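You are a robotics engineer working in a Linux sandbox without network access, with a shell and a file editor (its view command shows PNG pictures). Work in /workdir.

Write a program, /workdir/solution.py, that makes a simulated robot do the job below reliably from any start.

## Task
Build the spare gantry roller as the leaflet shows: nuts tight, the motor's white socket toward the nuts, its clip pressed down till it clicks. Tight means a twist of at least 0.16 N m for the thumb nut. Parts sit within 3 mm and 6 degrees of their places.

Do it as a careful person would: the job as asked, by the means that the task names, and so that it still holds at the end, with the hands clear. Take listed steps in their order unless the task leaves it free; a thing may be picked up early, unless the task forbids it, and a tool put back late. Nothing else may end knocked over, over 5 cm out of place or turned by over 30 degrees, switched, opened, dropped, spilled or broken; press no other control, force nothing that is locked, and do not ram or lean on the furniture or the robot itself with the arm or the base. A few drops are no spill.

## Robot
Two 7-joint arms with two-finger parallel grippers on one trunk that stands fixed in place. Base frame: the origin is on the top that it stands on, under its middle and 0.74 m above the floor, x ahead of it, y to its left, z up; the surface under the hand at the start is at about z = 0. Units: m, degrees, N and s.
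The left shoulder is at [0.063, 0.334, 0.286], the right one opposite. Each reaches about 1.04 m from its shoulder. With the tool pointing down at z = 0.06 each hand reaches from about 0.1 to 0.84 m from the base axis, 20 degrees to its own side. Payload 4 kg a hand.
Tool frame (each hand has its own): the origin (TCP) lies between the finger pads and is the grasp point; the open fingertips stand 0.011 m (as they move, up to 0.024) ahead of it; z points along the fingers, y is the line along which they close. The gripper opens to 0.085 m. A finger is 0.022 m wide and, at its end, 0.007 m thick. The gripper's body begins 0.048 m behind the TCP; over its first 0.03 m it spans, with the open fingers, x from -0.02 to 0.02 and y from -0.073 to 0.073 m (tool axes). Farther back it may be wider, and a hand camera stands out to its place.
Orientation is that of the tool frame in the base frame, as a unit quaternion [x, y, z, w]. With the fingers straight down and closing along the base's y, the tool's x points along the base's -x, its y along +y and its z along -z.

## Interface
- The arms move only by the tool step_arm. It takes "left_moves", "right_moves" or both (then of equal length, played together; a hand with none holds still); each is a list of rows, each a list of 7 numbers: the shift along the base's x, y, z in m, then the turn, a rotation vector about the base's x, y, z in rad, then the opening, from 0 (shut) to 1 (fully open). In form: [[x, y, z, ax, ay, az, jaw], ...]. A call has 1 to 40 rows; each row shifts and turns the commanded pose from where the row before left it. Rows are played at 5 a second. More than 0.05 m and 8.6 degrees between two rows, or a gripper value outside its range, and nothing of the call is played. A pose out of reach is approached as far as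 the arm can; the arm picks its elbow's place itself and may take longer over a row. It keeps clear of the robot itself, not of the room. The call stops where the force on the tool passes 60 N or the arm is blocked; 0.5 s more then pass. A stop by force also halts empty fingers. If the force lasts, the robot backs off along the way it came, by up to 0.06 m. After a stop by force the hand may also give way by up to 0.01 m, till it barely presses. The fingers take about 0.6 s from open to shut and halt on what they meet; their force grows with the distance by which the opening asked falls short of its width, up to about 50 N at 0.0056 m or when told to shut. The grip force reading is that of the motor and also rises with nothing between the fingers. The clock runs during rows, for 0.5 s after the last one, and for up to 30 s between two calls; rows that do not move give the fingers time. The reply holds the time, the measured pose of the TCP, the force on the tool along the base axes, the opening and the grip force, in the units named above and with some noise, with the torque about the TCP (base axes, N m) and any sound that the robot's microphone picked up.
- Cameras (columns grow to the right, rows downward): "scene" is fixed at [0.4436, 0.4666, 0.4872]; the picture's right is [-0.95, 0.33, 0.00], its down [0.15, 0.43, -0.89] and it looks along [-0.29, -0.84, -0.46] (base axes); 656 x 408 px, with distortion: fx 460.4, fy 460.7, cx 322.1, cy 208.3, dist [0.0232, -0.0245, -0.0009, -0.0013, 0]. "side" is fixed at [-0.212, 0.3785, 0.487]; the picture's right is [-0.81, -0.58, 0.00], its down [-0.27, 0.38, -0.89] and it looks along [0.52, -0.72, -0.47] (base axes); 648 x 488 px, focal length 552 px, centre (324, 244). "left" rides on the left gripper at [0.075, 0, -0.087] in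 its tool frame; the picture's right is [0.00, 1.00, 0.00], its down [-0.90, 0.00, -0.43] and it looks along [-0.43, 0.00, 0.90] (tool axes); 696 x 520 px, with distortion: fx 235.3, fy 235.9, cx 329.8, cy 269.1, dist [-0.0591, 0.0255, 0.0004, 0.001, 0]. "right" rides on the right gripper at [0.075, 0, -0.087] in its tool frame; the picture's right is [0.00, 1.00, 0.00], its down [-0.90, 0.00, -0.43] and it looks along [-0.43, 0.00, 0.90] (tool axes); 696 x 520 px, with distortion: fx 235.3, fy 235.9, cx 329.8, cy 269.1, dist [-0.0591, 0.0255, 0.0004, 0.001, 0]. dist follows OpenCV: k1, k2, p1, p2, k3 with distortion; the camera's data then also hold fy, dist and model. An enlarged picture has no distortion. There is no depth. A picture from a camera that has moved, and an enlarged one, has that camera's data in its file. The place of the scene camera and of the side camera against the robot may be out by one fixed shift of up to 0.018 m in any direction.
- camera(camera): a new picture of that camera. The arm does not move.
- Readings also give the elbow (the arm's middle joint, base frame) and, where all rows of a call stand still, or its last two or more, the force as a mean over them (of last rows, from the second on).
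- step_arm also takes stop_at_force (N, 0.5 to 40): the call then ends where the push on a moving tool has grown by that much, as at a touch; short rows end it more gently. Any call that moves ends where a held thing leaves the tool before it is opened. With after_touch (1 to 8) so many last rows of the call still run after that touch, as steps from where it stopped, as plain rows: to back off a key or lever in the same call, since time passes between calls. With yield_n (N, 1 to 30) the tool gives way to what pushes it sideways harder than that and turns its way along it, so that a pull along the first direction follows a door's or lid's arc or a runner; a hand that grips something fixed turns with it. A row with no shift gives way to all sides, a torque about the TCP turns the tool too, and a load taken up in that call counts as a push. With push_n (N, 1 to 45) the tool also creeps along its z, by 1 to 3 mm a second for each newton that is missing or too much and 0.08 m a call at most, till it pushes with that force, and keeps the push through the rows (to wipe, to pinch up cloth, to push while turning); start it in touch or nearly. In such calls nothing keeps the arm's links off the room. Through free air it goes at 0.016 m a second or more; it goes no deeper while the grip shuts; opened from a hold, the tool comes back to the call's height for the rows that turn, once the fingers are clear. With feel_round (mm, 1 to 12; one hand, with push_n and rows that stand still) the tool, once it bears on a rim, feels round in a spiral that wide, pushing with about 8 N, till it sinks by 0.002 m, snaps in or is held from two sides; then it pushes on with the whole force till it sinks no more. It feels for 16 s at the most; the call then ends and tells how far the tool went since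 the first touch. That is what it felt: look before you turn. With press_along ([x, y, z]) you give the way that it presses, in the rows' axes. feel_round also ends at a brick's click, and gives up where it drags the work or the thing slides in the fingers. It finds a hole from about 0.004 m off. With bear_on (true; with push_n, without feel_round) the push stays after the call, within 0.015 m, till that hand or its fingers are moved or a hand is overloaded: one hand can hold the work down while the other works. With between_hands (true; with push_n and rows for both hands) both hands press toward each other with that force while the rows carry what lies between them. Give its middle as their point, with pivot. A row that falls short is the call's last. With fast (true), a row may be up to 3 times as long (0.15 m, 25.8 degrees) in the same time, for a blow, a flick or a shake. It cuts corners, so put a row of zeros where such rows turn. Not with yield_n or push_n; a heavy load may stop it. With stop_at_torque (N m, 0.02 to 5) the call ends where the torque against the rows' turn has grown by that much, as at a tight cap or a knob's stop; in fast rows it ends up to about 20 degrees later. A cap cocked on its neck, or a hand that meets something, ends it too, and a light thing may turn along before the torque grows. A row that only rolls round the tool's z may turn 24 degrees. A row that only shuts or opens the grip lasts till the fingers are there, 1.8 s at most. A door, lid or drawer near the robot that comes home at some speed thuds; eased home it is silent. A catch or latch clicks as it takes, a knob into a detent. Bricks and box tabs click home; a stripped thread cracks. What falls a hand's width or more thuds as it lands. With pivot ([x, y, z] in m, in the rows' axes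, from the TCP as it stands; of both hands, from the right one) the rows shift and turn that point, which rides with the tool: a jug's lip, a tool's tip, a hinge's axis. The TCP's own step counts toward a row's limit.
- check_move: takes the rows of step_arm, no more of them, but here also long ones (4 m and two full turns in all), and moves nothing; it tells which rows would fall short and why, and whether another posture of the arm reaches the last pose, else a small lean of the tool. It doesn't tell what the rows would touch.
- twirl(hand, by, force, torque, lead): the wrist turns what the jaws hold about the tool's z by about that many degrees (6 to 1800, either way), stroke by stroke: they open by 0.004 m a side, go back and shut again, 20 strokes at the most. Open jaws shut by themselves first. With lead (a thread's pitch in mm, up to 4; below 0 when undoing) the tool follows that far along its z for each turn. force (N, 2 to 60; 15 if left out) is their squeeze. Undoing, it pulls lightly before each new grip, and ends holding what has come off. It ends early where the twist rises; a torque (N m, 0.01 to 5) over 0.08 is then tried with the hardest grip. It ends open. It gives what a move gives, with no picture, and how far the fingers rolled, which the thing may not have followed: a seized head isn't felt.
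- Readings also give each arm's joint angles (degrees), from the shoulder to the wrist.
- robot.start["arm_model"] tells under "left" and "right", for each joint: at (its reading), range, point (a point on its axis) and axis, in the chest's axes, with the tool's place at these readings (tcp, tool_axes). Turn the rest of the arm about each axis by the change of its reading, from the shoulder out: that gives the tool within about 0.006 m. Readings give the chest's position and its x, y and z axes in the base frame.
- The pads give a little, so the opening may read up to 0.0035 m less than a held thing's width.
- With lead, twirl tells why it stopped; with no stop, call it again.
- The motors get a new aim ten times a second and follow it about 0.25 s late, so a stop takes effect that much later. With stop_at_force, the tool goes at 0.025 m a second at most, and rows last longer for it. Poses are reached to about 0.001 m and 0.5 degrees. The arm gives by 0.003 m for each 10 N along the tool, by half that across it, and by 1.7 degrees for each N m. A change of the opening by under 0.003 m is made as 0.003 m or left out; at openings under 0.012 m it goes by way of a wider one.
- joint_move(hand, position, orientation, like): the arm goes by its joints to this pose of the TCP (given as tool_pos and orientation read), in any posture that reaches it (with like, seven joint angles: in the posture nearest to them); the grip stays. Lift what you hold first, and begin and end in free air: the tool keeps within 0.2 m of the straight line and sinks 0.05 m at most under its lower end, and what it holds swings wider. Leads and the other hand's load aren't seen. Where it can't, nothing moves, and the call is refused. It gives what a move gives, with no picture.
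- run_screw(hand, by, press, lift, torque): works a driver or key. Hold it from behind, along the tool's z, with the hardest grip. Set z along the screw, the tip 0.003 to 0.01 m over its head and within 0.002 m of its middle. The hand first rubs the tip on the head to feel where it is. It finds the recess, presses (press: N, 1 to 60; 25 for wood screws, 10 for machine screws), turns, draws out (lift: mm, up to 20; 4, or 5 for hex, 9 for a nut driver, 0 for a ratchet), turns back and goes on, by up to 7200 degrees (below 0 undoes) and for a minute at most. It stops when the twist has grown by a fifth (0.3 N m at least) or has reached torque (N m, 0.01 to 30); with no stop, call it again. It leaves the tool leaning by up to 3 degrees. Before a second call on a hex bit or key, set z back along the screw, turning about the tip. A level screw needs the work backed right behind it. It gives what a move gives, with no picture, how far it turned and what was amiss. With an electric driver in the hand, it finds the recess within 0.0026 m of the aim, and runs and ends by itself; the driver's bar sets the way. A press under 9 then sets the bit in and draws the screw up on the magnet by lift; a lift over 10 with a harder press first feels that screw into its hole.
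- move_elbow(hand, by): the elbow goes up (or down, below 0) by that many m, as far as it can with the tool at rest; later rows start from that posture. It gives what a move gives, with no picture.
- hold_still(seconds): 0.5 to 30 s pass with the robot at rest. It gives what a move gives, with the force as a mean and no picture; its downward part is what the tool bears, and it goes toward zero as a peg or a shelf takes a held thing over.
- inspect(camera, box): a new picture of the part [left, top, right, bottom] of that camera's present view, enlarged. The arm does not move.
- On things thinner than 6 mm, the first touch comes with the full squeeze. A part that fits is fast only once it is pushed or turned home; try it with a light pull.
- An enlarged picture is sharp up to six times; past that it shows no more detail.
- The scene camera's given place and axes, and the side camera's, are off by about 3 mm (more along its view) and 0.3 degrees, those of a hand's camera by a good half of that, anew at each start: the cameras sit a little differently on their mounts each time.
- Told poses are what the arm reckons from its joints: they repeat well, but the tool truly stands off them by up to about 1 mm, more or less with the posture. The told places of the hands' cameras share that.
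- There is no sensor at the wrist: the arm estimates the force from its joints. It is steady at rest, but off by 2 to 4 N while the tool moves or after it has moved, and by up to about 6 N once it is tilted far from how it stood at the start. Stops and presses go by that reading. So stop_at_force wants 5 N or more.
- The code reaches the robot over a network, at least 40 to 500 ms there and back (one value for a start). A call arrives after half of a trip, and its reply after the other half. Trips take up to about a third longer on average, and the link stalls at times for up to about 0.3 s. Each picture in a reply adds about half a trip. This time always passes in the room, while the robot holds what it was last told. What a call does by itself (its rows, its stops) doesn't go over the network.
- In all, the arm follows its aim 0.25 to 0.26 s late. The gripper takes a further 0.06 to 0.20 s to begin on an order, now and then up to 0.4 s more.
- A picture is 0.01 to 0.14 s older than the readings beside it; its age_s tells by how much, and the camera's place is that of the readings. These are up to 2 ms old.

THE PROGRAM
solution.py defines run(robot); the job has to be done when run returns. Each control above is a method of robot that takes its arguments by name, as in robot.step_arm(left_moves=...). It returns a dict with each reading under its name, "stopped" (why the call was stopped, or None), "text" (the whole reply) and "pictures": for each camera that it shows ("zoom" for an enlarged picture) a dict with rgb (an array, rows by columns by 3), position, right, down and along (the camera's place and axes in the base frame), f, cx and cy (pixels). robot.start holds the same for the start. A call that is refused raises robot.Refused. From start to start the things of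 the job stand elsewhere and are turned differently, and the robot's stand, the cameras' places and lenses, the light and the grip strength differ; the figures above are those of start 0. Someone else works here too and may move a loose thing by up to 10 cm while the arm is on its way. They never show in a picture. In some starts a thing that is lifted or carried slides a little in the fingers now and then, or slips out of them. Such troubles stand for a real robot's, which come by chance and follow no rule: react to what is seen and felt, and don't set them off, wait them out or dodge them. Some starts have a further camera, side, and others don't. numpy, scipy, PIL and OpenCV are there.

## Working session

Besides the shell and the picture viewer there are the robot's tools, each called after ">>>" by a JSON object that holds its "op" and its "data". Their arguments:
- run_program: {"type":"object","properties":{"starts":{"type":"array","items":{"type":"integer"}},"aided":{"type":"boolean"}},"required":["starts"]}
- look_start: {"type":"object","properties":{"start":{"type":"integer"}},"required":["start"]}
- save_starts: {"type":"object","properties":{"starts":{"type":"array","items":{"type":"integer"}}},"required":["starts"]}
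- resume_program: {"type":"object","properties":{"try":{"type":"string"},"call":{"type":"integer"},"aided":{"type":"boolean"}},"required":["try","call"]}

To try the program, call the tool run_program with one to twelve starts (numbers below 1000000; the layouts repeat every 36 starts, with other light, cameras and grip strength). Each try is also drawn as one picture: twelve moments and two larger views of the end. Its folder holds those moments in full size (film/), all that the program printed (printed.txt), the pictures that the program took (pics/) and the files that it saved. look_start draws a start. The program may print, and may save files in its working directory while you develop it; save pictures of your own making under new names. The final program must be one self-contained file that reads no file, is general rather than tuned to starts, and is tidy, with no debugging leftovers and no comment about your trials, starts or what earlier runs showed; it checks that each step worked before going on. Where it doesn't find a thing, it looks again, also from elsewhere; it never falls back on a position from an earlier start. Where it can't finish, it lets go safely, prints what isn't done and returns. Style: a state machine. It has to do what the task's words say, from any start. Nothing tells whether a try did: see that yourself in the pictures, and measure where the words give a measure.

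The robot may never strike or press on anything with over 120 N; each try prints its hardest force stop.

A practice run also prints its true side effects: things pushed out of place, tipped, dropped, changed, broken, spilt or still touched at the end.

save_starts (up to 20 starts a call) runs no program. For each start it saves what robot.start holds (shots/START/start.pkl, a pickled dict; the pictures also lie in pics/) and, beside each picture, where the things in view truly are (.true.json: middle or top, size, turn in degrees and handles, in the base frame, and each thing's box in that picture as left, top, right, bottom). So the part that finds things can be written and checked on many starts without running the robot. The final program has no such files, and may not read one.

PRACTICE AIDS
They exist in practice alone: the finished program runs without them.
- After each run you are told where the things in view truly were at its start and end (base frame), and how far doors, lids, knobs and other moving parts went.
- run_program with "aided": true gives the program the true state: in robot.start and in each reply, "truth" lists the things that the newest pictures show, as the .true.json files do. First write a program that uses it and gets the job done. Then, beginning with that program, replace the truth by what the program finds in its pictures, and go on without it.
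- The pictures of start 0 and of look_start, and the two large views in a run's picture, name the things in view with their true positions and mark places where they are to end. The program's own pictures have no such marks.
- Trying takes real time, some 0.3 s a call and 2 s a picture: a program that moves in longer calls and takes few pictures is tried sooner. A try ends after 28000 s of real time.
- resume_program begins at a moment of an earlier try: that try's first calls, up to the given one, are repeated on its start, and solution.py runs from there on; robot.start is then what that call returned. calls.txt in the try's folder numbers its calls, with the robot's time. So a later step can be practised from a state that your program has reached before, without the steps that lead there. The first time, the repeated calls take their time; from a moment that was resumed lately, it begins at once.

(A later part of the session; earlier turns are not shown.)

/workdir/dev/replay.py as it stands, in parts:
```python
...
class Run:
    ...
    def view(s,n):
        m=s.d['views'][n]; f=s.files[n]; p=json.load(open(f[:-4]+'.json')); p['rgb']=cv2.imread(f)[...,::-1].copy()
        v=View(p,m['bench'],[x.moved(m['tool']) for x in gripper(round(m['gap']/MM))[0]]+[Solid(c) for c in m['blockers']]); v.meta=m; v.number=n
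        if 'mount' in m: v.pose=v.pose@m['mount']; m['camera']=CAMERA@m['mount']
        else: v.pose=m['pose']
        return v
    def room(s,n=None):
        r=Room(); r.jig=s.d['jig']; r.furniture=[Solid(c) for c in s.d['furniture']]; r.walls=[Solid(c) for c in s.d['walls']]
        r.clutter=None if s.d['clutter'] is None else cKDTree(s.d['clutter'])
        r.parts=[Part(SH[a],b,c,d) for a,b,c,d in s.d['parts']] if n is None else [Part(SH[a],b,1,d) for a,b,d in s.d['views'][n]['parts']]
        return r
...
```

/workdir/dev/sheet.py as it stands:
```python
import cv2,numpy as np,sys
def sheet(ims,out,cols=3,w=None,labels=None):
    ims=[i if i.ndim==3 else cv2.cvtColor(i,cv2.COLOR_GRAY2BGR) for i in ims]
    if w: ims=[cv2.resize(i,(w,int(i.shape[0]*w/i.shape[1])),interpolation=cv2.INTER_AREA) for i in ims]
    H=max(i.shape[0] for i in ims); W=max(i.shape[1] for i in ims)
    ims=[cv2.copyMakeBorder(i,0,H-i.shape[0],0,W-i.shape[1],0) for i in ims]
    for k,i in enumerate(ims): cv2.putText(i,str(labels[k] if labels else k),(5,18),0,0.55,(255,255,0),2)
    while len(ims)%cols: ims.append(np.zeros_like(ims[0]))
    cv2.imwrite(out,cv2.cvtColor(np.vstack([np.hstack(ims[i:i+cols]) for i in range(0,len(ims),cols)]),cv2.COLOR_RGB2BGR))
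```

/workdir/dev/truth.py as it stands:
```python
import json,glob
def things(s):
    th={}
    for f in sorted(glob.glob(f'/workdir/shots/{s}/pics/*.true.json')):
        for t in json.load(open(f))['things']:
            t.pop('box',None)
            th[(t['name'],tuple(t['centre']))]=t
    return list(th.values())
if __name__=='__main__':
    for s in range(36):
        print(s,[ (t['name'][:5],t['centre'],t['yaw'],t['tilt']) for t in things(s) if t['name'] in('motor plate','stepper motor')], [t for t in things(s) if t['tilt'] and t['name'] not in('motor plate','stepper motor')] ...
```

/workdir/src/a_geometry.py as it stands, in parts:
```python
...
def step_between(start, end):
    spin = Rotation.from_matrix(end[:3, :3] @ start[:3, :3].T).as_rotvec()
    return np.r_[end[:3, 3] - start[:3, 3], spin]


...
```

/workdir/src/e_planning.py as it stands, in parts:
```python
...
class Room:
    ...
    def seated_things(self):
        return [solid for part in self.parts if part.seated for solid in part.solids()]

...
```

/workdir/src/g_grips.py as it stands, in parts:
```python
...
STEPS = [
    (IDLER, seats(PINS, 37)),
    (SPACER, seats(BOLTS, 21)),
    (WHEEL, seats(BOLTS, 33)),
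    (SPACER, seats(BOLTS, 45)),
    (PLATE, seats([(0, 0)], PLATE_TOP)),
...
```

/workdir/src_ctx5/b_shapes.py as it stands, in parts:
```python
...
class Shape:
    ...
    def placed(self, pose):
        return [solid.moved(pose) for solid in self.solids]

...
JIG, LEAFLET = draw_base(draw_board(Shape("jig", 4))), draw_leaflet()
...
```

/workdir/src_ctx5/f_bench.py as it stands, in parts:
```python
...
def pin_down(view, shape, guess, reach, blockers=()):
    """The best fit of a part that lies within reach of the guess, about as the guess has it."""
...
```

```bash
cd /workdir && cat src/e_planning.py
```

```text
# ---------------------------------------------------------------- the room and the ways through it

MAST = [prism(circle(53, count=12), 0, 42), prism(circle(47, count=12), 42, 88), box(-112, 73, -28, 28, 85, 115),
        Solid(np.vstack([raised(rectangle(-10, 28, -16, 16), 110), raised(rectangle(-230, -180, -16, 16), 900)]) * MM)]
ARM_BASES = [solid for y in (330, -330) for solid in (
    prism(circle(47, 60, y, 12), 0, 235), prism(circle(64, 60, y, 12), 235, 338), box(2, 30, y - 25, y + 25, 0, 100))]
NEXT_WORKPLACE = box(170, 600, 560, 1300, 0, 300)
STEEPEST = 52    # degrees that the tool may lean from upright
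SWEEP = 125      # degrees that it may roll to either side while it turns a nut


@dataclass(eq=False)
class Part:
    shape: Shape
    pose: np.ndarray
    score: float = 1.0
    seated: bool = False
    tried: list = field(default_factory=list)    # poses of the tool that have failed with it

    def solids(self):
        return self.shape.placed(self.pose)


class Room:
    """What the arms must keep clear of."""

    def __init__(self):
        self.jig = None
        self.furniture, self.walls, self.parts = [], [], []
        self.clutter = None

    def tall_things(self):
        return MAST + ARM_BASES + self.furniture

    def seated_things(self):
        return [solid for part in self.parts if part.seated for solid in part.solids()]

    def small_things(self, without=None):
        solids = [] if self.jig is None else JIG.placed(self.jig)
        return solids + [solid for part in self.parts if part is not without for solid in part.solids()]

    def gauge(self, without=None, extra=(), cap=0.04):
        """A function that gives the least clearance in each row of a set of balls."""
        tall, small = self.tall_things() + self.walls + list(extra), self.small_things(without)

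        def clearance(centres, radii):
            points, sizes = centres.reshape(-1, 3), np.broadcast_to(radii, centres.shape[:-1]).ravel()
            free = distance_to(tall, points, cap + radii.max()) - sizes - 0.003
            low = np.flatnonzero(points[:, 2] - sizes < 0.125 + cap)
            if len(low):
                reach = cap + sizes[low].max()
                near = distance_to(small, points[low], reach)
                if self.clutter is not None:
                    near = np.minimum(near, self.clutter.query(points[low], distance_upper_bound=reach)[0] - 0.002)
                free[low] = np.minimum(free[low], near - sizes[low])
            return np.minimum(free, cap).reshape(centres.shape[:-1]).min(-1)

        return clearance


@dataclass
class Reach:
    """A way to bring the tool to a pose: by the joints to the hover, then straight on."""
    tool: np.ndarray
    hover: np.ndarray
    joints: np.ndarray
    cost: float


def travel_time(start, end):
    return abs(np.asarray(end) - start).max(-1) / 20 + abs(np.asarray(end) - start).sum(-1) / 200


def outline_balls(shape, pose):
    points = np.vstack([shape.rims[::3, :3], *(solid.corners[::2] for solid in shape.solids)])
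    return raised(carry(pose, points), 0)


class Planner:
    """Chooses postures and routes, and keeps the idle arm out of the way. Costs are in seconds."""

    def __init__(self, room, hands):
        self.room, self.hands = room, hands
        self.dice = np.random.default_rng(0)
        self.working = hands[1]

    def other(self, hand):
        return next(other for other in self.hands if other is not hand)

    def change_cost(self, hand):
        return 6 * (hand is not self.working) + 10 * (not hand.calibrated)

    def hand_cost(self, clearance, tool, hover, balls):
        """The cost of the tool's straight way from the hover; infinite where it would touch."""
        way = hover[:3, 3] - tool[:3, 3]
        centres = carry(tool, balls[:, :3])
        if (centres[:, 2] - balls[:, 3] * 1.1).min() < 0.5 * MM:
            return np.inf
        free = clearance(centres + np.array([0, 0.15, 0.35, 0.65, 1])[:, None, None] * way, balls[:, 3]).min()
        return np.inf if free < 0.7 * MM else 6 * max(0.0, 1 - free / 0.012) + 25 * max(0.0, 1 - free / 0.004) ** 2

    def reach(self, hand, clearance, tool, hover, cost=0.0):
        """The arm's best posture for a straight way between hover and tool, or None."""
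        arm = hand.arm
        low, swivel = arm.postures(tool)
        if not len(low):
            return None
        high, reached = arm.solve(low, hover)
        slack = np.minimum(arm.slack(low), arm.slack(high))
        free = clearance(*arm.balls(np.vstack([low, high]), WRIST_BALLS[3:7])).reshape(2, -1).min(0)
        costs = swivel / 25 + np.maximum(0, 14 - slack) ** 2 / 12 + 12 * (1 - free / 0.04) ** 2
        costs[~reached | (slack < 1.5) | (free < 0.002)] = np.inf
        best = (costs + 0.3 * travel_time(hand.joints, high)).argmin()
        return Reach(tool, hover, high[best], cost + costs[best]) if np.isfinite(costs[best]) else None

    def roll_range(self, hand, nut, tool, gap):
        """How far the open hand may roll back and onward from the tool's pose, in degrees."""
        arm, idle = hand.arm, self.other(hand)
        clearance = self.room.gauge(nut, idle.arm.solids(idle.joints))
        middle = arm.rolled(hand.joints, tool, np.linspace(spin_to(tool, hand.pose), 0, 15))[-1]
        ends = []
        for rolls in (np.arange(0, -SWEEP - 1, -5), np.arange(0, SWEEP + 1, 5)):
            postures = arm.rolled(middle, tool, rolls)
            free = ((arm.slack(postures) > 8) & (clearance(*arm.balls(postures, WRIST_BALLS)) > 0.008)
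                    & (clearance(*arm.balls(postures, gripper(round(gap / MM))[1])) > 0.7 * MM))
            ends.append(rolls[1:][np.logical_and.accumulate(free[1:])].tolist())
        return min(ends[0], default=0), max(ends[1], default=0)

    def passable(self, hand, clearance, balls, start, end):
        """Whether the joints' straight way is one the robot takes, and clear of everything."""
        places = hand.arm.chain(np.linspace(start, end, 12))[0][:, 7]
        line = unit(places[-1] - places[0])
        along = np.clip((places - places[0]) @ line, 0, norm(places[-1] - places[0]))
        if norm(places - places[0] - np.outer(along, line)).max() > 0.18:
            return False
        if places[:, 2].min() < places[[0, -1], 2].min() - 0.04:
            return False
        count = int(max(norm(np.diff(places, axis=0)).sum() / 0.012, abs(end - start).max() / 6)) + 3
        centres, radii = hand.arm.balls(np.linspace(start, end, count), balls)
        free = np.minimum(clearance(centres, radii), (centres[..., 2] - radii).min(1))
        steps = np.arange(count)
        wanted = np.minimum(free[0] + 0.002 * steps, free[-1] + 0.002 * steps[::-1]) - 0.002
        return bool((free >= np.minimum(wanted, 0.012)).all())

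    def route(self, hand, goal, clearance, balls, roundabout=False):
        """Postures that lead from the present one to the goal, or None."""
        arm, start = hand.arm, hand.joints

        def passable(a, b):
            return self.passable(hand, clearance, balls, a, b)

        def lifted(joints, rise):
            above, reached = arm.solve(joints[None], shift(z=rise) @ arm.tool_pose(joints))
            return [above[0]] if reached[0] and arm.slack(above[0]) > 2 else []

        if not roundabout and passable(start, goal):
            return [goal]
        outward, inward = [[start]], [[goal]]
        for rise in (0.04, 0.1, 0.18):
            outward += [[start, via] for via in lifted(start, rise) if passable(start, via)]
            inward += [[via, goal] for via in lifted(goal, rise) if passable(via, goal)]
            for out, back in sorted(itertools.product(outward, inward), key=lambda pair: len(pair[0] + pair[1])):
                if not roundabout and len(out + back) > 2 and passable(out[-1], back[0]):
                    return out[1:] + back
        vias = (start + goal) / 2 + self.dice.normal(size=(600, 7)) * self.dice.uniform(5, 35, (600, 1))
        vias = vias[arm.slack(vias) > 4]
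        vias = vias[(arm.chain(vias)[0][:, 7, 2] > 0.15) & (clearance(*arm.balls(vias, balls[::4])) > 0.025)]
        for via in vias[np.argsort(travel_time(start, vias) + travel_time(goal, vias))][:60]:
            out = next((out for out in outward if passable(out[-1], via)), None)
            back = out and next((back for back in inward if passable(via, back[0])), None)
            if back:
                return out[1:] + [via] + back
        return None

    def follow(self, hand, route, last_pose=None):
        for joints in route[:-1]:
            hand.swing(hand.arm.tool_pose(joints), joints)
        hand.swing(hand.arm.tool_pose(route[-1]) if last_pose is None else last_pose, route[-1])

    def make_way(self, idle, busy, postures, margin):
        """Parks the idle arm where the busy one, in all those postures, stays a margin off."""
        centres, radii = busy.arm.balls(postures, gripper(85)[1][::12])
        swept = cKDTree(centres.reshape(-1, 3))
        balls = gripper(85)[1]

        def room_left(joints):
            own, sizes = idle.arm.balls(joints, balls[::12])
            return (swept.query(own[:, 1:])[0] - sizes[1:]).min(1) - radii.max()

        if room_left(idle.joints)[0] > margin:
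            return
        spread = self.dice.uniform(0.3, 1.3, (1500, 1)) * (45, 35, 20, 30, 15, 20, 0)
        spots = idle.joints + self.dice.normal(size=(1500, 7)) * spread
        places = idle.arm.chain(spots)[0]
        spots = spots[(idle.arm.slack(spots) > 12) & (places[:, 3:, 2].min(1) > 0.3) & (places[:, 3:, 0].min(1) > -0.1)]
        spots = spots[self.room.gauge(cap=0.06)(*idle.arm.balls(spots, balls[::12])) > 0.04]
        costs = travel_time(idle.joints, spots) - 60 * np.minimum(room_left(spots), margin + 0.12)
        clearance = self.room.gauge(extra=busy.arm.solids(busy.joints))
        for spot in spots[np.argsort(costs)][:8]:
            route = self.route(idle, spot, clearance, balls)
            if route:
                self.follow(idle, route)
                return

    def back_away(self, hand, clearance, balls):
        """A short straight move into the freest space above the hand."""
        ways = 0.07 * STAR[STAR[:, 2] > 0.1]
        centres = carry(hand.order, balls[:, :3])
        free = np.array([clearance(centres + share * ways[:, None], balls[:, 3]) for share in (0.15, 0.4, 0.7, 1)])
        merit = np.where(free.min(0) > 0, free.sum(0) + 0.1 * ways[:, 2], -1)
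        if merit.max() > 0:
            hand.move((shift(*ways[merit.argmax()]) @ hand.order, 0.02))

    def travel(self, hand, reach, load=None, in_hand=None, later=()):
        """Brings the hand to the reach's hover; load is the part that it holds, at in_hand."""
        balls = gripper(round(hand.gap / MM))[1]
        if load is not None:
            balls = np.vstack([balls, outline_balls(load.shape, in_hand)])
        idle = self.other(hand)
        low = hand.arm.solve(reach.joints[None], reach.tool)[0]
        stops = [hand.joints, reach.joints, low[0], *later]
        postures = np.vstack([np.linspace(a, b, 8) for a, b in zip(stops, stops[1:])])
        for attempt in range(3):
            with contextlib.suppress(Refusal):
                self.make_way(idle, hand, postures, (0.02, 0.07, 0.12)[attempt])
            clearance = self.room.gauge(load, idle.arm.solids(idle.joints))
            route = self.route(hand, reach.joints, clearance, balls, roundabout=attempt == 2)
            with contextlib.suppress(Refusal):
                if route:
                    return self.follow(hand, route, reach.hover)
            if hand.pose[2, 3] < 0.25:
                self.back_away(hand, clearance, balls)
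        raise Trouble(f"no clear route for the {hand.name} arm")
```

```bash
cd /workdir && awk '/== insert/{n++} n>=3' runs/019*/log.txt | tail -32 | cut -c1-260; head -3 runs/021*/log.txt | cut -c1-900; grep -h "heard" runs/*/log.txt | sed 's/.*heard/heard/' | cut -c1-80 | sort | uniq -c; grep -n "CLIP" src/b_shapes.py
```

```text
== insert
#282 t661.0 cpu0.0 step_arm right {'stop_at_force': 6} 20rows d[  1.1  -0.8 -68.4] jaw0.0 -> [344.1 -29.  113.5] F[0.5, 0.3, 5.5] gap49.5 gf36 q[  8  67 -53  72  14  90 125] T[-0.3, -0.35, -0.08] STOP:stopped in row 20 ( touch
inserted [ 0.2 -0.   2.  -0.2  0.3  0.2] entry 48.0
== snap
#283 t678.3 cpu0.0 step_arm right {'push_n': 40, 'feel_round': 3, 'press_along': [0, 0, -1]} 3rows d[0. 0. 0.] jaw0.0 -> [344.3 -29.  113.1] F[-3.1, -1.6, 9.2] gap49.5 gf37 q[  7  67 -53  73  14  89 124] | the right tool went since the first touch: [0.0, 0.0, 
== release
#284 t680.3 cpu0.0 step_arm right  2rows d[0. 0. 0.] jaw63.3 -> [344.5 -29.3 113.3] F[0.6, -0.7, 2.3] gap63.5 gf0 q[  7  67 -53  73  14  89 124]
#285 t682.5 cpu0.0 step_arm right  7rows d[ 0.   0.  85.8] jaw63.3 -> [346.6 -28.3 196.2] F[0.4, -1.7, 1.4] gap63.5 gf0 q[  7  60 -56  70  10  97 122]
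== press
#286 t682.5 cpu0.0 inspect right
#287 t684.6 cpu0.0 step_arm right  2rows d[0. 0. 0.] jaw0.0 -> [346.5 -28.3 195.5] F[0.2, -1.7, 1.5] gap0.0 gf30 q[  7  60 -56  70  10  97 122]
#288 t688.0 cpu0.1 joint_move right  -> [328.6 -29.3 210.1] F[-0.5, 0.7, 0.5] gap0.0 gf30 q[ 46  19  -3 103   1  58 131] off3
#289 t689.2 cpu0.0 joint_move right  -> [329.2 -29.  169.3] F[0.2, -1.0, 3.5] gap0.0 gf30 q[ 45  22  -4 106   2  51 130] off4
#290 t692.6 cpu0.0 step_arm right {'stop_at_force': 6} 13rows d[  0.   0. -35.] jaw0.0 -> [328.7 -28.8 137. ] F[-0.4, -1.6, 6.9] gap0.0 gf27 q[ 45  25  -4 109   2  46 130]
#291 t694.9 cpu0.0 step_arm right {'push_n': 15} 8rows d[0. 0. 0.] jaw0.0 -> [328.9 -28.4 136.8] F[-1.8, -3.9, 16.4] gap0.0 gf27 q[ 45  26  -4 109   2  46 130]
#292 t697.3 cpu0.0 step_arm right {'push_n': 25} 8rows d[0. 0. 0.] jaw0.0 -> [328.8 -28.7 135.7] F[-2.4, -4.3, 24.8] gap0.0 gf26 q[ 45  26  -4 109   2  46 130] | heard: snap
#293 t699.6 cpu0.0 step_arm right {'push_n': 35} 8rows d[0. 0. 0.] jaw0.0 -> [328.9 -28.6 135.6] F[-3.8, -6.0, 33.6] gap0.0 gf27 q[ 45  26  -4 109   2  46 130]
#294 t701.9 cpu0.0 step_arm right {'push_n': 45} 8rows d[0. 0. 0.] jaw0.0 -> [328.9 -28.6 135.4] F[-6.3, -9.0, 46.3] gap0.0 gf27 q[ 44  26  -4 109   2  46 130]
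#295 t703.5 cpu0.0 step_arm right  4rows d[ 0.   0.  54.1] jaw0.0 -> [328.7 -29.5 170.6] F[0.3, 0.5, -0.1] gap0.0 gf30 q[ 44  22  -6 107   3  51 129]
#296 t705.2 cpu0.0 step_arm right  2rows d[0. 0. 0.] jaw85.3 -> [328.6 -29.5 170.1] F[0.3, 0.7, 0.0] gap85.3 gf0 q[ 44  22  -6 107   3  51 129]
== verify
#297 t705.2 cpu0.0 inspect right
on_seat clip True [ 1.3  0.3 -0.4  0.2  0.1 -0.8] [0.86 0.94 0.81]
== choose
== finish
#298 t707.0 cpu0.1 step_arm right  3rows d[ 0.  0. 50.] jaw85.3 -> [328.8 -29.  220.4] F[-0.7, -0.3, 0.0] gap85.3 gf0 q[ 43  18  -6 102   2  60 130]
#258 t595.0 cpu-0.0 hold_still 
['stopped', 'text', 'time_s', 'left_tool_pos', 'left_orientation', 'left_force', 'left_mean force', 'left_wrist_torque', 'left_finger_gap', 'left_grasp_force', 'left_joint angles', 'left_elbow', 'right_tool_pos', 'right_orientation', 'right_force', 'right_mean force', 'right_wrist_torque', 'right_finger_gap', 'right_grasp_force', 'right_joint angles', 'right_elbow', 'chest position', 'chest axes', 'truth', 'pictures']
#259 t596.1 cpu0.0 step_arm right  2rows d[0. 0. 0.] jaw35.0 -> [230.1 -29.1  93.5] F[0.1, 0.6, 1.3] gap35.2 gf0 q[ 82  26  29 124 -22  35 -56]
      1 heard: snap
100:SEAT_X, PLATE_TOP, CLIP_TOP = 47.25, 58.1, 52.3
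252:    outer, inner, top, under, half = 24.65, 21.72, CLIP_TOP, 48.7, 9.82
275:PLATE, MOTOR, CLIP = draw_plate(), draw_motor(), draw_clip()
```

```bash
cd /workdir && grep -n "on_seat spacer False" runs/01[0-9]*/log.txt | cut -c1-150; f=$(grep -l "on_seat spacer False" runs/01[0-9]*/log.txt | head -1); grep -B16 -m1 "on_seat spacer False" $f | cut -c1-220; cat dev/ed.py; sed -n 180,241p src/c_vision.py
```

```text
runs/013_start3/log.txt:69:on_seat spacer False [ 0.1 -0.6 -0.4  0.2 -0.3  0. ] [0.23 0.95 0.56]
runs/013_start3/log.txt:122:on_seat spacer False [-0.2 -0.9  0.8 -0.4 -0.3  0. ] [0.36 0.72 0.77]
runs/015_start3/log.txt:334:on_seat spacer False [ 0.2 -1.9 -0.5  0.2 -0.  -0.1] [0.35 1.   0.66]
runs/015_start3/log.txt:338:on_seat spacer False [ 0.4  0.9 -1.1 -0.1  0.1  0.4] [0.4  0.96 0.6 ]
== bring
#155 t346.0 cpu0.0 joint_move right  -> [281.8 -70.5 111.5] F[1.3, 0.5, 1.3] gap16.0 gf37 q[ 49  22   0 122   0  36 -79] off0
== aim
#156 t346.0 cpu0.0 inspect right
held spacer [-0.6  0.8  0.1  0.1  0.1  0. ] sup0.72 col0.33 seen0.81 loose sup0.72
#157 t346.0 cpu0.2 inspect right
seat [-0.4 -0.1  0.3  0.7 -0.  -0.7] sup0.68 seen0.66
== insert
#158 t349.2 cpu0.0 step_arm right {'stop_at_force': 6} 14rows d[ -0.   -0.5 -46.7] jaw0.0 -> [281.4 -71.1  91.3] F[-1.7, 2.2, 3.1] gap16.0 gf36 q[ 49  24   0 124  -1  31 -78] T[-0.18, -0.35, -0.05] STOP:stopped in row 7 
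#159 t359.1 cpu0.0 step_arm right {'push_n': 8, 'feel_round': 3, 'press_along': [0, 0, -1]} 3rows d[0. 0. 0.] jaw0.0 -> [279.7 -72.   66.7] F[1.0, 1.5, 1.1] gap16.0 gf37 q[ 49  27   0 127  -2  23 -78] | the right tool we
inserted [-2.4 -1.4  1.1  1.3 -1.2 -0.1] entry 25.9
== release
#160 t360.4 cpu0.0 step_arm right  2rows d[0. 0. 0.] jaw28.0 -> [279.2 -72.6  66.4] F[1.0, 0.8, 0.9] gap27.5 gf0 q[ 49  27   0 127  -2  24 -78]
#161 t362.4 cpu0.0 step_arm right  6rows d[ 0.   0.  64.6] jaw28.0 -> [279.4 -72.7 131.3] F[0.3, 0.3, -1.2] gap27.5 gf0 q[ 49  18   1 123  -1  37 -78]
== verify
#162 t362.4 cpu0.0 inspect right
on_seat spacer False [ 0.1 -0.6 -0.4  0.2 -0.3  0. ] [0.23 0.95 0.56]
def sub(f,a,b,n=1):
    f='/workdir/'+f; s=open(f).read(); assert s.count(a)>=1,(f,a); assert n!=1 or s.count(a)==1,(f,a,s.count(a)); open(f,'w').write(s.replace(a,b))
def between(f,a,b,new):
    f='/workdir/'+f; s=open(f).read(); assert s.count(a)==1,(f,a,s.count(a)); i=s.index(a); j=s.index(b,i+1) if b else len(s); open(f,'w').write(s[:i]+new+s[j:])
A,B,C,D,E,F,G,H,I=['src/'+n+'.py' for n in 'a_geometry b_shapes c_vision d_arms e_planning f_bench g_grips h_lookout i_job'.split()]


@dataclass
class Fit:
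    pose: np.ndarray
    support: float = 0.0    # share of the expected edges that the pictures show
    colour: float = 0.0     # share of the patches that have the expected colour
    seen: float = 0.0       # share of the thing's edges that lie in plain view

    @property
    def score(self):
        return self.support * (0.4 + 0.6 * self.colour) * min(1.0, 0.4 + self.seen)


def leeway(sideways, vertical, tilt, yaw):
    """How far a fit may be expected to move a pose, from millimetres and degrees."""
    return np.array([sideways * MM, sideways * MM, vertical * MM, tilt * DEG, tilt * DEG, yaw * DEG])


def fit(views, shape, guess, slack, reaches, blockers=()):
    """Pulls the shape's edges onto the pictures' edges, within ever smaller reaches (mm)."""
    pose, matches, seen = guess, [], 0.0
    for reach in np.array(reaches) * MM:
        matches, seen = [], 0.0
        for view in views:
            points, tangents, weights = shape.edges(pose, view.eye)
            world = carry(pose, points)
            keep = view.inside(view.project(world), 4)
            keep &= ~hidden(world, view.eye, [*view.blockers, *blockers], -0.3 * MM)
            if keep.sum() >= 8:
                seen = max(seen, weights[keep].sum() / weights.sum())
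                matches.append((view, points[keep], weights[keep],
                                *view.match(world[keep], tangents[keep] @ pose[:3, :3].T, reach)))
        for _ in range(3):
            stiffness = np.diag(slack ** -2.0)
            pull = stiffness @ step_between(pose, guess)
            for view, points, weights, places, across, trust in matches:
                world = carry(pose, points)
                pixels = view.project(world)
                size = view.pixel_size(pose[:3, 3])
                gaps = ((places - pixels) * across).sum(1) * size
                slopes = ((view.project(world + 1e-5 * np.eye(3)[:, None]) - pixels) * across).sum(2).T * size / 1e-5
                slopes = np.c_[slopes, np.cross(world - pose[:3, 3], slopes)]
                spread = max(reach / 3, size / 2)
                firmness = weights * trust / (spread ** 2 + gaps ** 2) * min(1, 60 / len(points))
                stiffness += slopes.T @ (slopes * firmness[:, None])
                pull += slopes.T @ (firmness * gaps)
            pose = nudged(pose, np.linalg.solve(stiffness, pull))
    if not matches:
        return Fit(guess)
    shown, expected, colours = 0.0, 0.0, []
    for view, points, weights, places, across, trust in matches:
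        size = view.pixel_size(pose[:3, 3])
        gaps = ((places - view.project(carry(pose, points))) * across).sum(1) * size
        shown += (weights * trust * np.exp(-0.5 * (gaps / np.hypot(0.25 * MM, 0.6 * size)) ** 2)).sum()
        expected += weights.sum()
        spots, wanted = shape.colours(pose, view.eye, [*view.blockers, *blockers])
        pixels = view.project(carry(pose, spots))
        keep = view.inside(pixels)
        if keep.any():
            colours += list(view.colours_at(pixels[keep], 0.5 * MM / size)[np.arange(keep.sum()), wanted[keep]])
    return Fit(pose, shown / expected, np.mean(colours) if colours else 0.5, seen)
```

```bash
cd /workdir && cat dev/replay.py dev/t10.py dev/lib.py; sed -n 330,345p runs/015*/log.txt | cut -c1-170; ls runs/015*/pics | head -5; ls runs/015*/pics | wc -l
```

```text
from lib import *
import json, os
SH={s.name:s for s in (JIG,BOARD,BASE,LEAFLET,*STOCK)}
class Run:
    def __init__(s,name):
        s.dir=sorted(glob.glob(f'/workdir/runs/{name}*'))[0]; s.d=pickle.load(open(s.dir+'/dump.pkl','rb')); s.start=int(s.dir.split('start')[-1].split('_')[0])
        files=[f for f in sorted(glob.glob(s.dir+'/pics/*.png'),key=lambda f:int(os.path.basename(f).split('_')[0])) if not os.path.basename(f).startswith('000')]
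        s.files=dict(zip(sorted(s.d['views']),files[-len(s.d['views']):]))
    def view(s,n):
        m=s.d['views'][n]; f=s.files[n]; p=json.load(open(f[:-4]+'.json')); p['rgb']=cv2.imread(f)[...,::-1].copy()
        v=View(p,m['bench'],[x.moved(m['tool']) for x in gripper(round(m['gap']/MM))[0]]+[Solid(c) for c in m['blockers']]); v.meta=m; v.number=n
        if 'mount' in m: v.pose=v.pose@m['mount']; m['camera']=CAMERA@m['mount']
        else: v.pose=m['pose']
        return v
    def room(s,n=None):
        r=Room(); r.jig=s.d['jig']; r.furniture=[Solid(c) for c in s.d['furniture']]; r.walls=[Solid(c) for c in s.d['walls']]
        r.clutter=None if s.d['clutter'] is None else cKDTree(s.d['clutter'])
        r.parts=[Part(SH[a],b,c,d) for a,b,c,d in s.d['parts']] if n is None else [Part(SH[a],b,1,d) for a,b,d in s.d['views'][n]['parts']]
        return r
    def last_fit(s,n): 
        f=[f for f in s.d['fits'] if n in f[0]]; return f[-1] if f else None
    def show(s,ns,out='view/a.png',cols=4,w=490):
        ims=[]
        for n in ns:
            f=s.last_fit(n); ims.append(over(s.view(n),[(SH[f[1]],f[3])] if f else []))
        sheet(ims,out,cols,w=w,labels=list(ns))
if __name__=='__main__':
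    r=Run(sys.argv[1]); ns=[int(a) for a in sys.argv[2:]] or sorted(r.files); r.show(ns,cols=min(len(ns),3 if len(ns)<10 else 5),w=660 if len(ns)<10 else 396)
from replay import *
import types
r=Run(sys.argv[1]); L=open(r.dir+'/log.txt').read().split('\n'); ims=[]; lab=[]
class H:
    def __init__(s,v): s.camera=v.meta['camera']; s.pose=v.meta['tool']; s.gap=v.meta['gap']
    solids=Hand.solids
for i,l in enumerate(L):
    if l.startswith('plan'): pitch=float(l.split('pitch ')[1].split()[0])
    if l.startswith('held'):
        n=int(L[i-1].split()[0][1:]); v=r.view(n); sh=SH[l.split()[1]]
        if len(sys.argv)>2 and sh.name not in sys.argv[2:]: continue
        old=[f for f in r.d['fits'] if n in f[0]][-1][3]
        if 'mount' in v.meta: old=inverse(v.meta['tool'])@old
        g=min((g for g in GRIPS[sh] if g.pitch==pitch),key=lambda g:norm(step_between(inverse(g.pose),despun(old,inverse(g.pose)) if sh in ROUND else old)*[1,1,1,.03,.03,.03]))
        lk=types.SimpleNamespace(close_look=lambda *a:v); t=time.time()
        f=Lookout.in_fingers(lk,H(v),sh,inverse(g.pose))
        print(n,sh.name,pitch,(step_between(inverse(g.pose),f.pose)*[1e3,1e3,1e3,57,57,57]).round(1),'%.2f %.2f %.2f'%(f.support,f.colour,f.seen),'%.1fs'%(time.time()-t),'| old',l[5+len(sh.name):])
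        ims.append(over(v,[(sh,f.pose)])); lab.append(n)
sheet(ims[-6:],'view/a.png',3,w=600,labels=lab[-6:])
"""loads src/*.py into one namespace for offline work"""
import glob, pickle, sys, time
sys.path.insert(0,'/workdir/dev')
for _f in sorted(glob.glob('/workdir/src/[a-z]_*.py')):
    exec(compile(open(_f).read(),_f,'exec'))
from sheet import sheet
from truth import things
np.set_printoptions(precision=4, suppress=True, linewidth=200)
def start(s): return pickle.load(open(f'/workdir/shots/{s}/start.pkl','rb'))
def xyy(T): return (T[:3,3]*1000).round(1).tolist()+[round(float(np.degrees(np.arctan2(T[1,0],T[0,0]))),1),round(float(np.degrees(np.arccos(np.clip(T[2,2],-1,1)))),1)]
def over(view,items,scale=1,crop=None,gamma=0.75):
    im=cv2.resize((255*(view.rgb/255)**gamma).astype(np.uint8),None,fx=scale,fy=scale,interpolation=cv2.INTER_CUBIC)
    allp=[]
    for it in items:
        shape,pose=it[:2]; P,T,w=shape.edges(pose,view.eye,view.blockers+list(it[2] if len(it)>2 else []))
        uv=view.project(carry(pose,P))*scale; allp.append(uv)
        for (u,v),k in zip(uv,w):
            if 0<=u<im.shape[1] and 0<=v<im.shape[0]: im[int(v),int(u)]=(0,255,0) if k>.9 else (255,0,255); im[int(v),max(int(u)-1,0)]=im[int(v),int(u)]
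    if crop is not None:
        uv=np.vstack(allp); a=np.maximum(uv.min(0)-crop,0).astype(int); b=(uv.max(0)+crop).astype(int); im=im[a[1]:b[1],a[0]:b[0]].copy()
    return im
def wire(view,solids,im=None,col=(0,255,0),scale=1):
    if im is None: im=cv2.resize((255*(view.rgb/255)**0.75).astype(np.uint8),None,fx=scale,fy=scale)
    for s in solids:
        C=s.corners; on=abs(C@s.planes[:,:3].T+s.planes[:,3])<2e-5
        for i in range(len(C)):
            for j in range(i):
                if (on[i]&on[j]).sum()>=2:
                    P=C[i]+np.linspace(0,1,30)[:,None]*(C[j]-C[i]); P=P[(P-view.eye)@view.pose[:3,2]>0.02]
                    if len(P)>1: cv2.polylines(im,[np.clip(view.project(P)*scale,-5e3,5e3).astype(np.int32)],False,col,1)
    return im
#167 t380.4 cpu0.0 step_arm right  2rows d[0. 0. 0.] jaw28.0 -> [220.9 -21.1  67.1] F[0.3, -1.0, 1.3] gap28.0 gf0 q[ 64  64 -45  98  57  97  -4]
#168 t382.3 cpu0.0 step_arm right  6rows d[ 0.  0. 65.] jaw28.0 -> [221.6 -20.9 132.4] F[0.4, -1.0, -2.5] gap28.0 gf0 q[ 63  56 -47  98  53 102   1]
== verify
#169 t382.3 cpu0.0 inspect right
on_seat spacer False [ 0.2 -1.9 -0.5  0.2 -0.  -0.1] [0.35 1.   0.66]
#170 t386.5 cpu0.1 joint_move right  -> [230.5 -28.  169.9] F[-0.7, -1.2, -0.5] gap28.0 gf0 q[ 59  16  -2 117   1  48  -1] off2
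#171 t387.8 cpu0.0 hold_still 
#172 t387.8 cpu0.0 inspect right
on_seat spacer False [ 0.4  0.9 -1.1 -0.1  0.1  0.4] [0.4  0.96 0.6 ]
#173 t393.7 cpu0.1 joint_move right  -> [230.5 -28.3 169.8] F[-0.8, -0.1, 2.1] gap28.0 gf0 q[ 57  16  -4 116   1  48  88] off4
#174 t394.9 cpu0.0 hold_still 
#175 t394.9 cpu0.0 inspect right
on_seat spacer True [-0.8 -1.   1.4  0.4  0.2 -0.8] [0.83 1.   0.73]
== choose
plan plate [375.7, -200.4, 13.8, 103.8, 9.7] right pitch 0 cost 8.1 pick 0.1 place 0.1 [ 17.  26.   2. 115. -10.  47.  96.] [ 53.  24.  -0. 116.   0.  40. -53.] 
== approach
000_left.json
000_left.png
000_right.json
000_right.png
000_scene.json
772
```

```bash
cd /workdir && python dev/replay.py 015 169 172 175 && cat > dev/t11.py <<'E'
# score of occupied vs empty seats
from replay import *
r=Run('015'); L=open(r.dir+'/log.txt').read().split('\n')
todo=[(s,p) for s,ps in STEPS for p in ps]; k=0
for i,l in enumerate(L):
    if l.startswith(('seat ','on_seat')):
        n=int(L[i-1].split()[0][1:]); v=r.view(n); room=r.room(n); sh,seat=todo[k]; seat=room.jig@seat
        bl=JIG.placed(room.jig)+room.seated_things()
        f=pin_down(v,sh,seat,0.003,bl)
        print(n,l.split()[0],sh.name,'%.2f'%f.score,'%.2f %.2f %.2f'%(f.support,f.colour,f.seen),(step_between(seat,f.pose)*1e3)[:3].round(1))
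        if 'True' in l: k+=1
        if k>=13: break
E
cd dev && python t11.py
```

```text
34 seat idler 0.08 0.19 0.00 0.90 [-3.   1.7  0. ]
38 on_seat idler 0.85 0.85 1.00 0.89 [2.4 1.4 0.6]
46 seat idler 0.22 0.25 0.82 0.93 [3.2 3.  0.7]
50 on_seat idler 0.75 0.75 1.00 0.92 [ 2.4 -1.   2.4]
58 seat spacer 0.11 0.23 0.20 0.54 [ 2.7 -3.6 -0.7]
62 on_seat spacer 0.83 0.83 1.00 0.73 [1.6 2.8 1.6]
71 seat spacer 0.05 0.12 0.00 0.76 [ 0.9 -2.9 -0.1]
75 on_seat spacer 0.83 0.83 1.00 0.71 [ 2.3 -1.   1.1]
83 seat spacer 0.06 0.16 0.00 0.67 [-0.4  3.6 -0.4]
87 on_seat spacer 0.84 0.84 0.99 0.70 [ 1.9 -0.4  1. ]
96 seat wheel 0.09 0.17 0.23 0.86 [-2.2  3.1  0.2]
101 on_seat wheel 0.82 0.83 0.96 0.89 [2.1 1.  1.5]
109 seat wheel 0.13 0.23 0.28 0.87 [-4.1  0.8 -0.2]
113 on_seat wheel 0.83 0.85 0.96 0.90 [1.5 0.  1.1]
121 seat wheel 0.10 0.19 0.25 0.86 [-3.4 -1.2 -0. ]
125 on_seat wheel 0.84 0.84 1.00 0.85 [2.9 1.2 1.6]
134 seat spacer 0.32 0.46 0.51 0.77 [0.3 2.  0.7]
138 on_seat spacer 0.79 0.79 1.00 0.73 [2.4 2.  1.6]
146 seat spacer 0.31 0.48 0.41 0.80 [0.4 3.4 1. ]
150 on_seat spacer 0.82 0.82 1.00 0.76 [1.7 1.6 1. ]
164 seat spacer 0.13 0.21 0.42 0.58 [-2.7  0.8 -1. ]
169 on_seat spacer 0.35 0.35 1.00 0.66 [ 1.6 -0.1 -0.3]
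172 on_seat spacer 0.82 0.84 0.96 0.79 [1.1 0.7 0.9]
175 on_seat spacer 0.84 0.84 1.00 0.72 [1.  0.5 1.3]
184 seat plate 0.23 0.24 0.93 0.85 [-1.3  4.2  8.5]
189 on_seat plate 0.85 0.85 1.00 0.86 [ 1.   0.4 -0. ]
200 seat nut 0.06 0.11 0.25 0.88 [3.  1.  0.1]
210 on_seat nut 0.84 0.84 1.00 1.00 [0.7 0.6 0.1]
```

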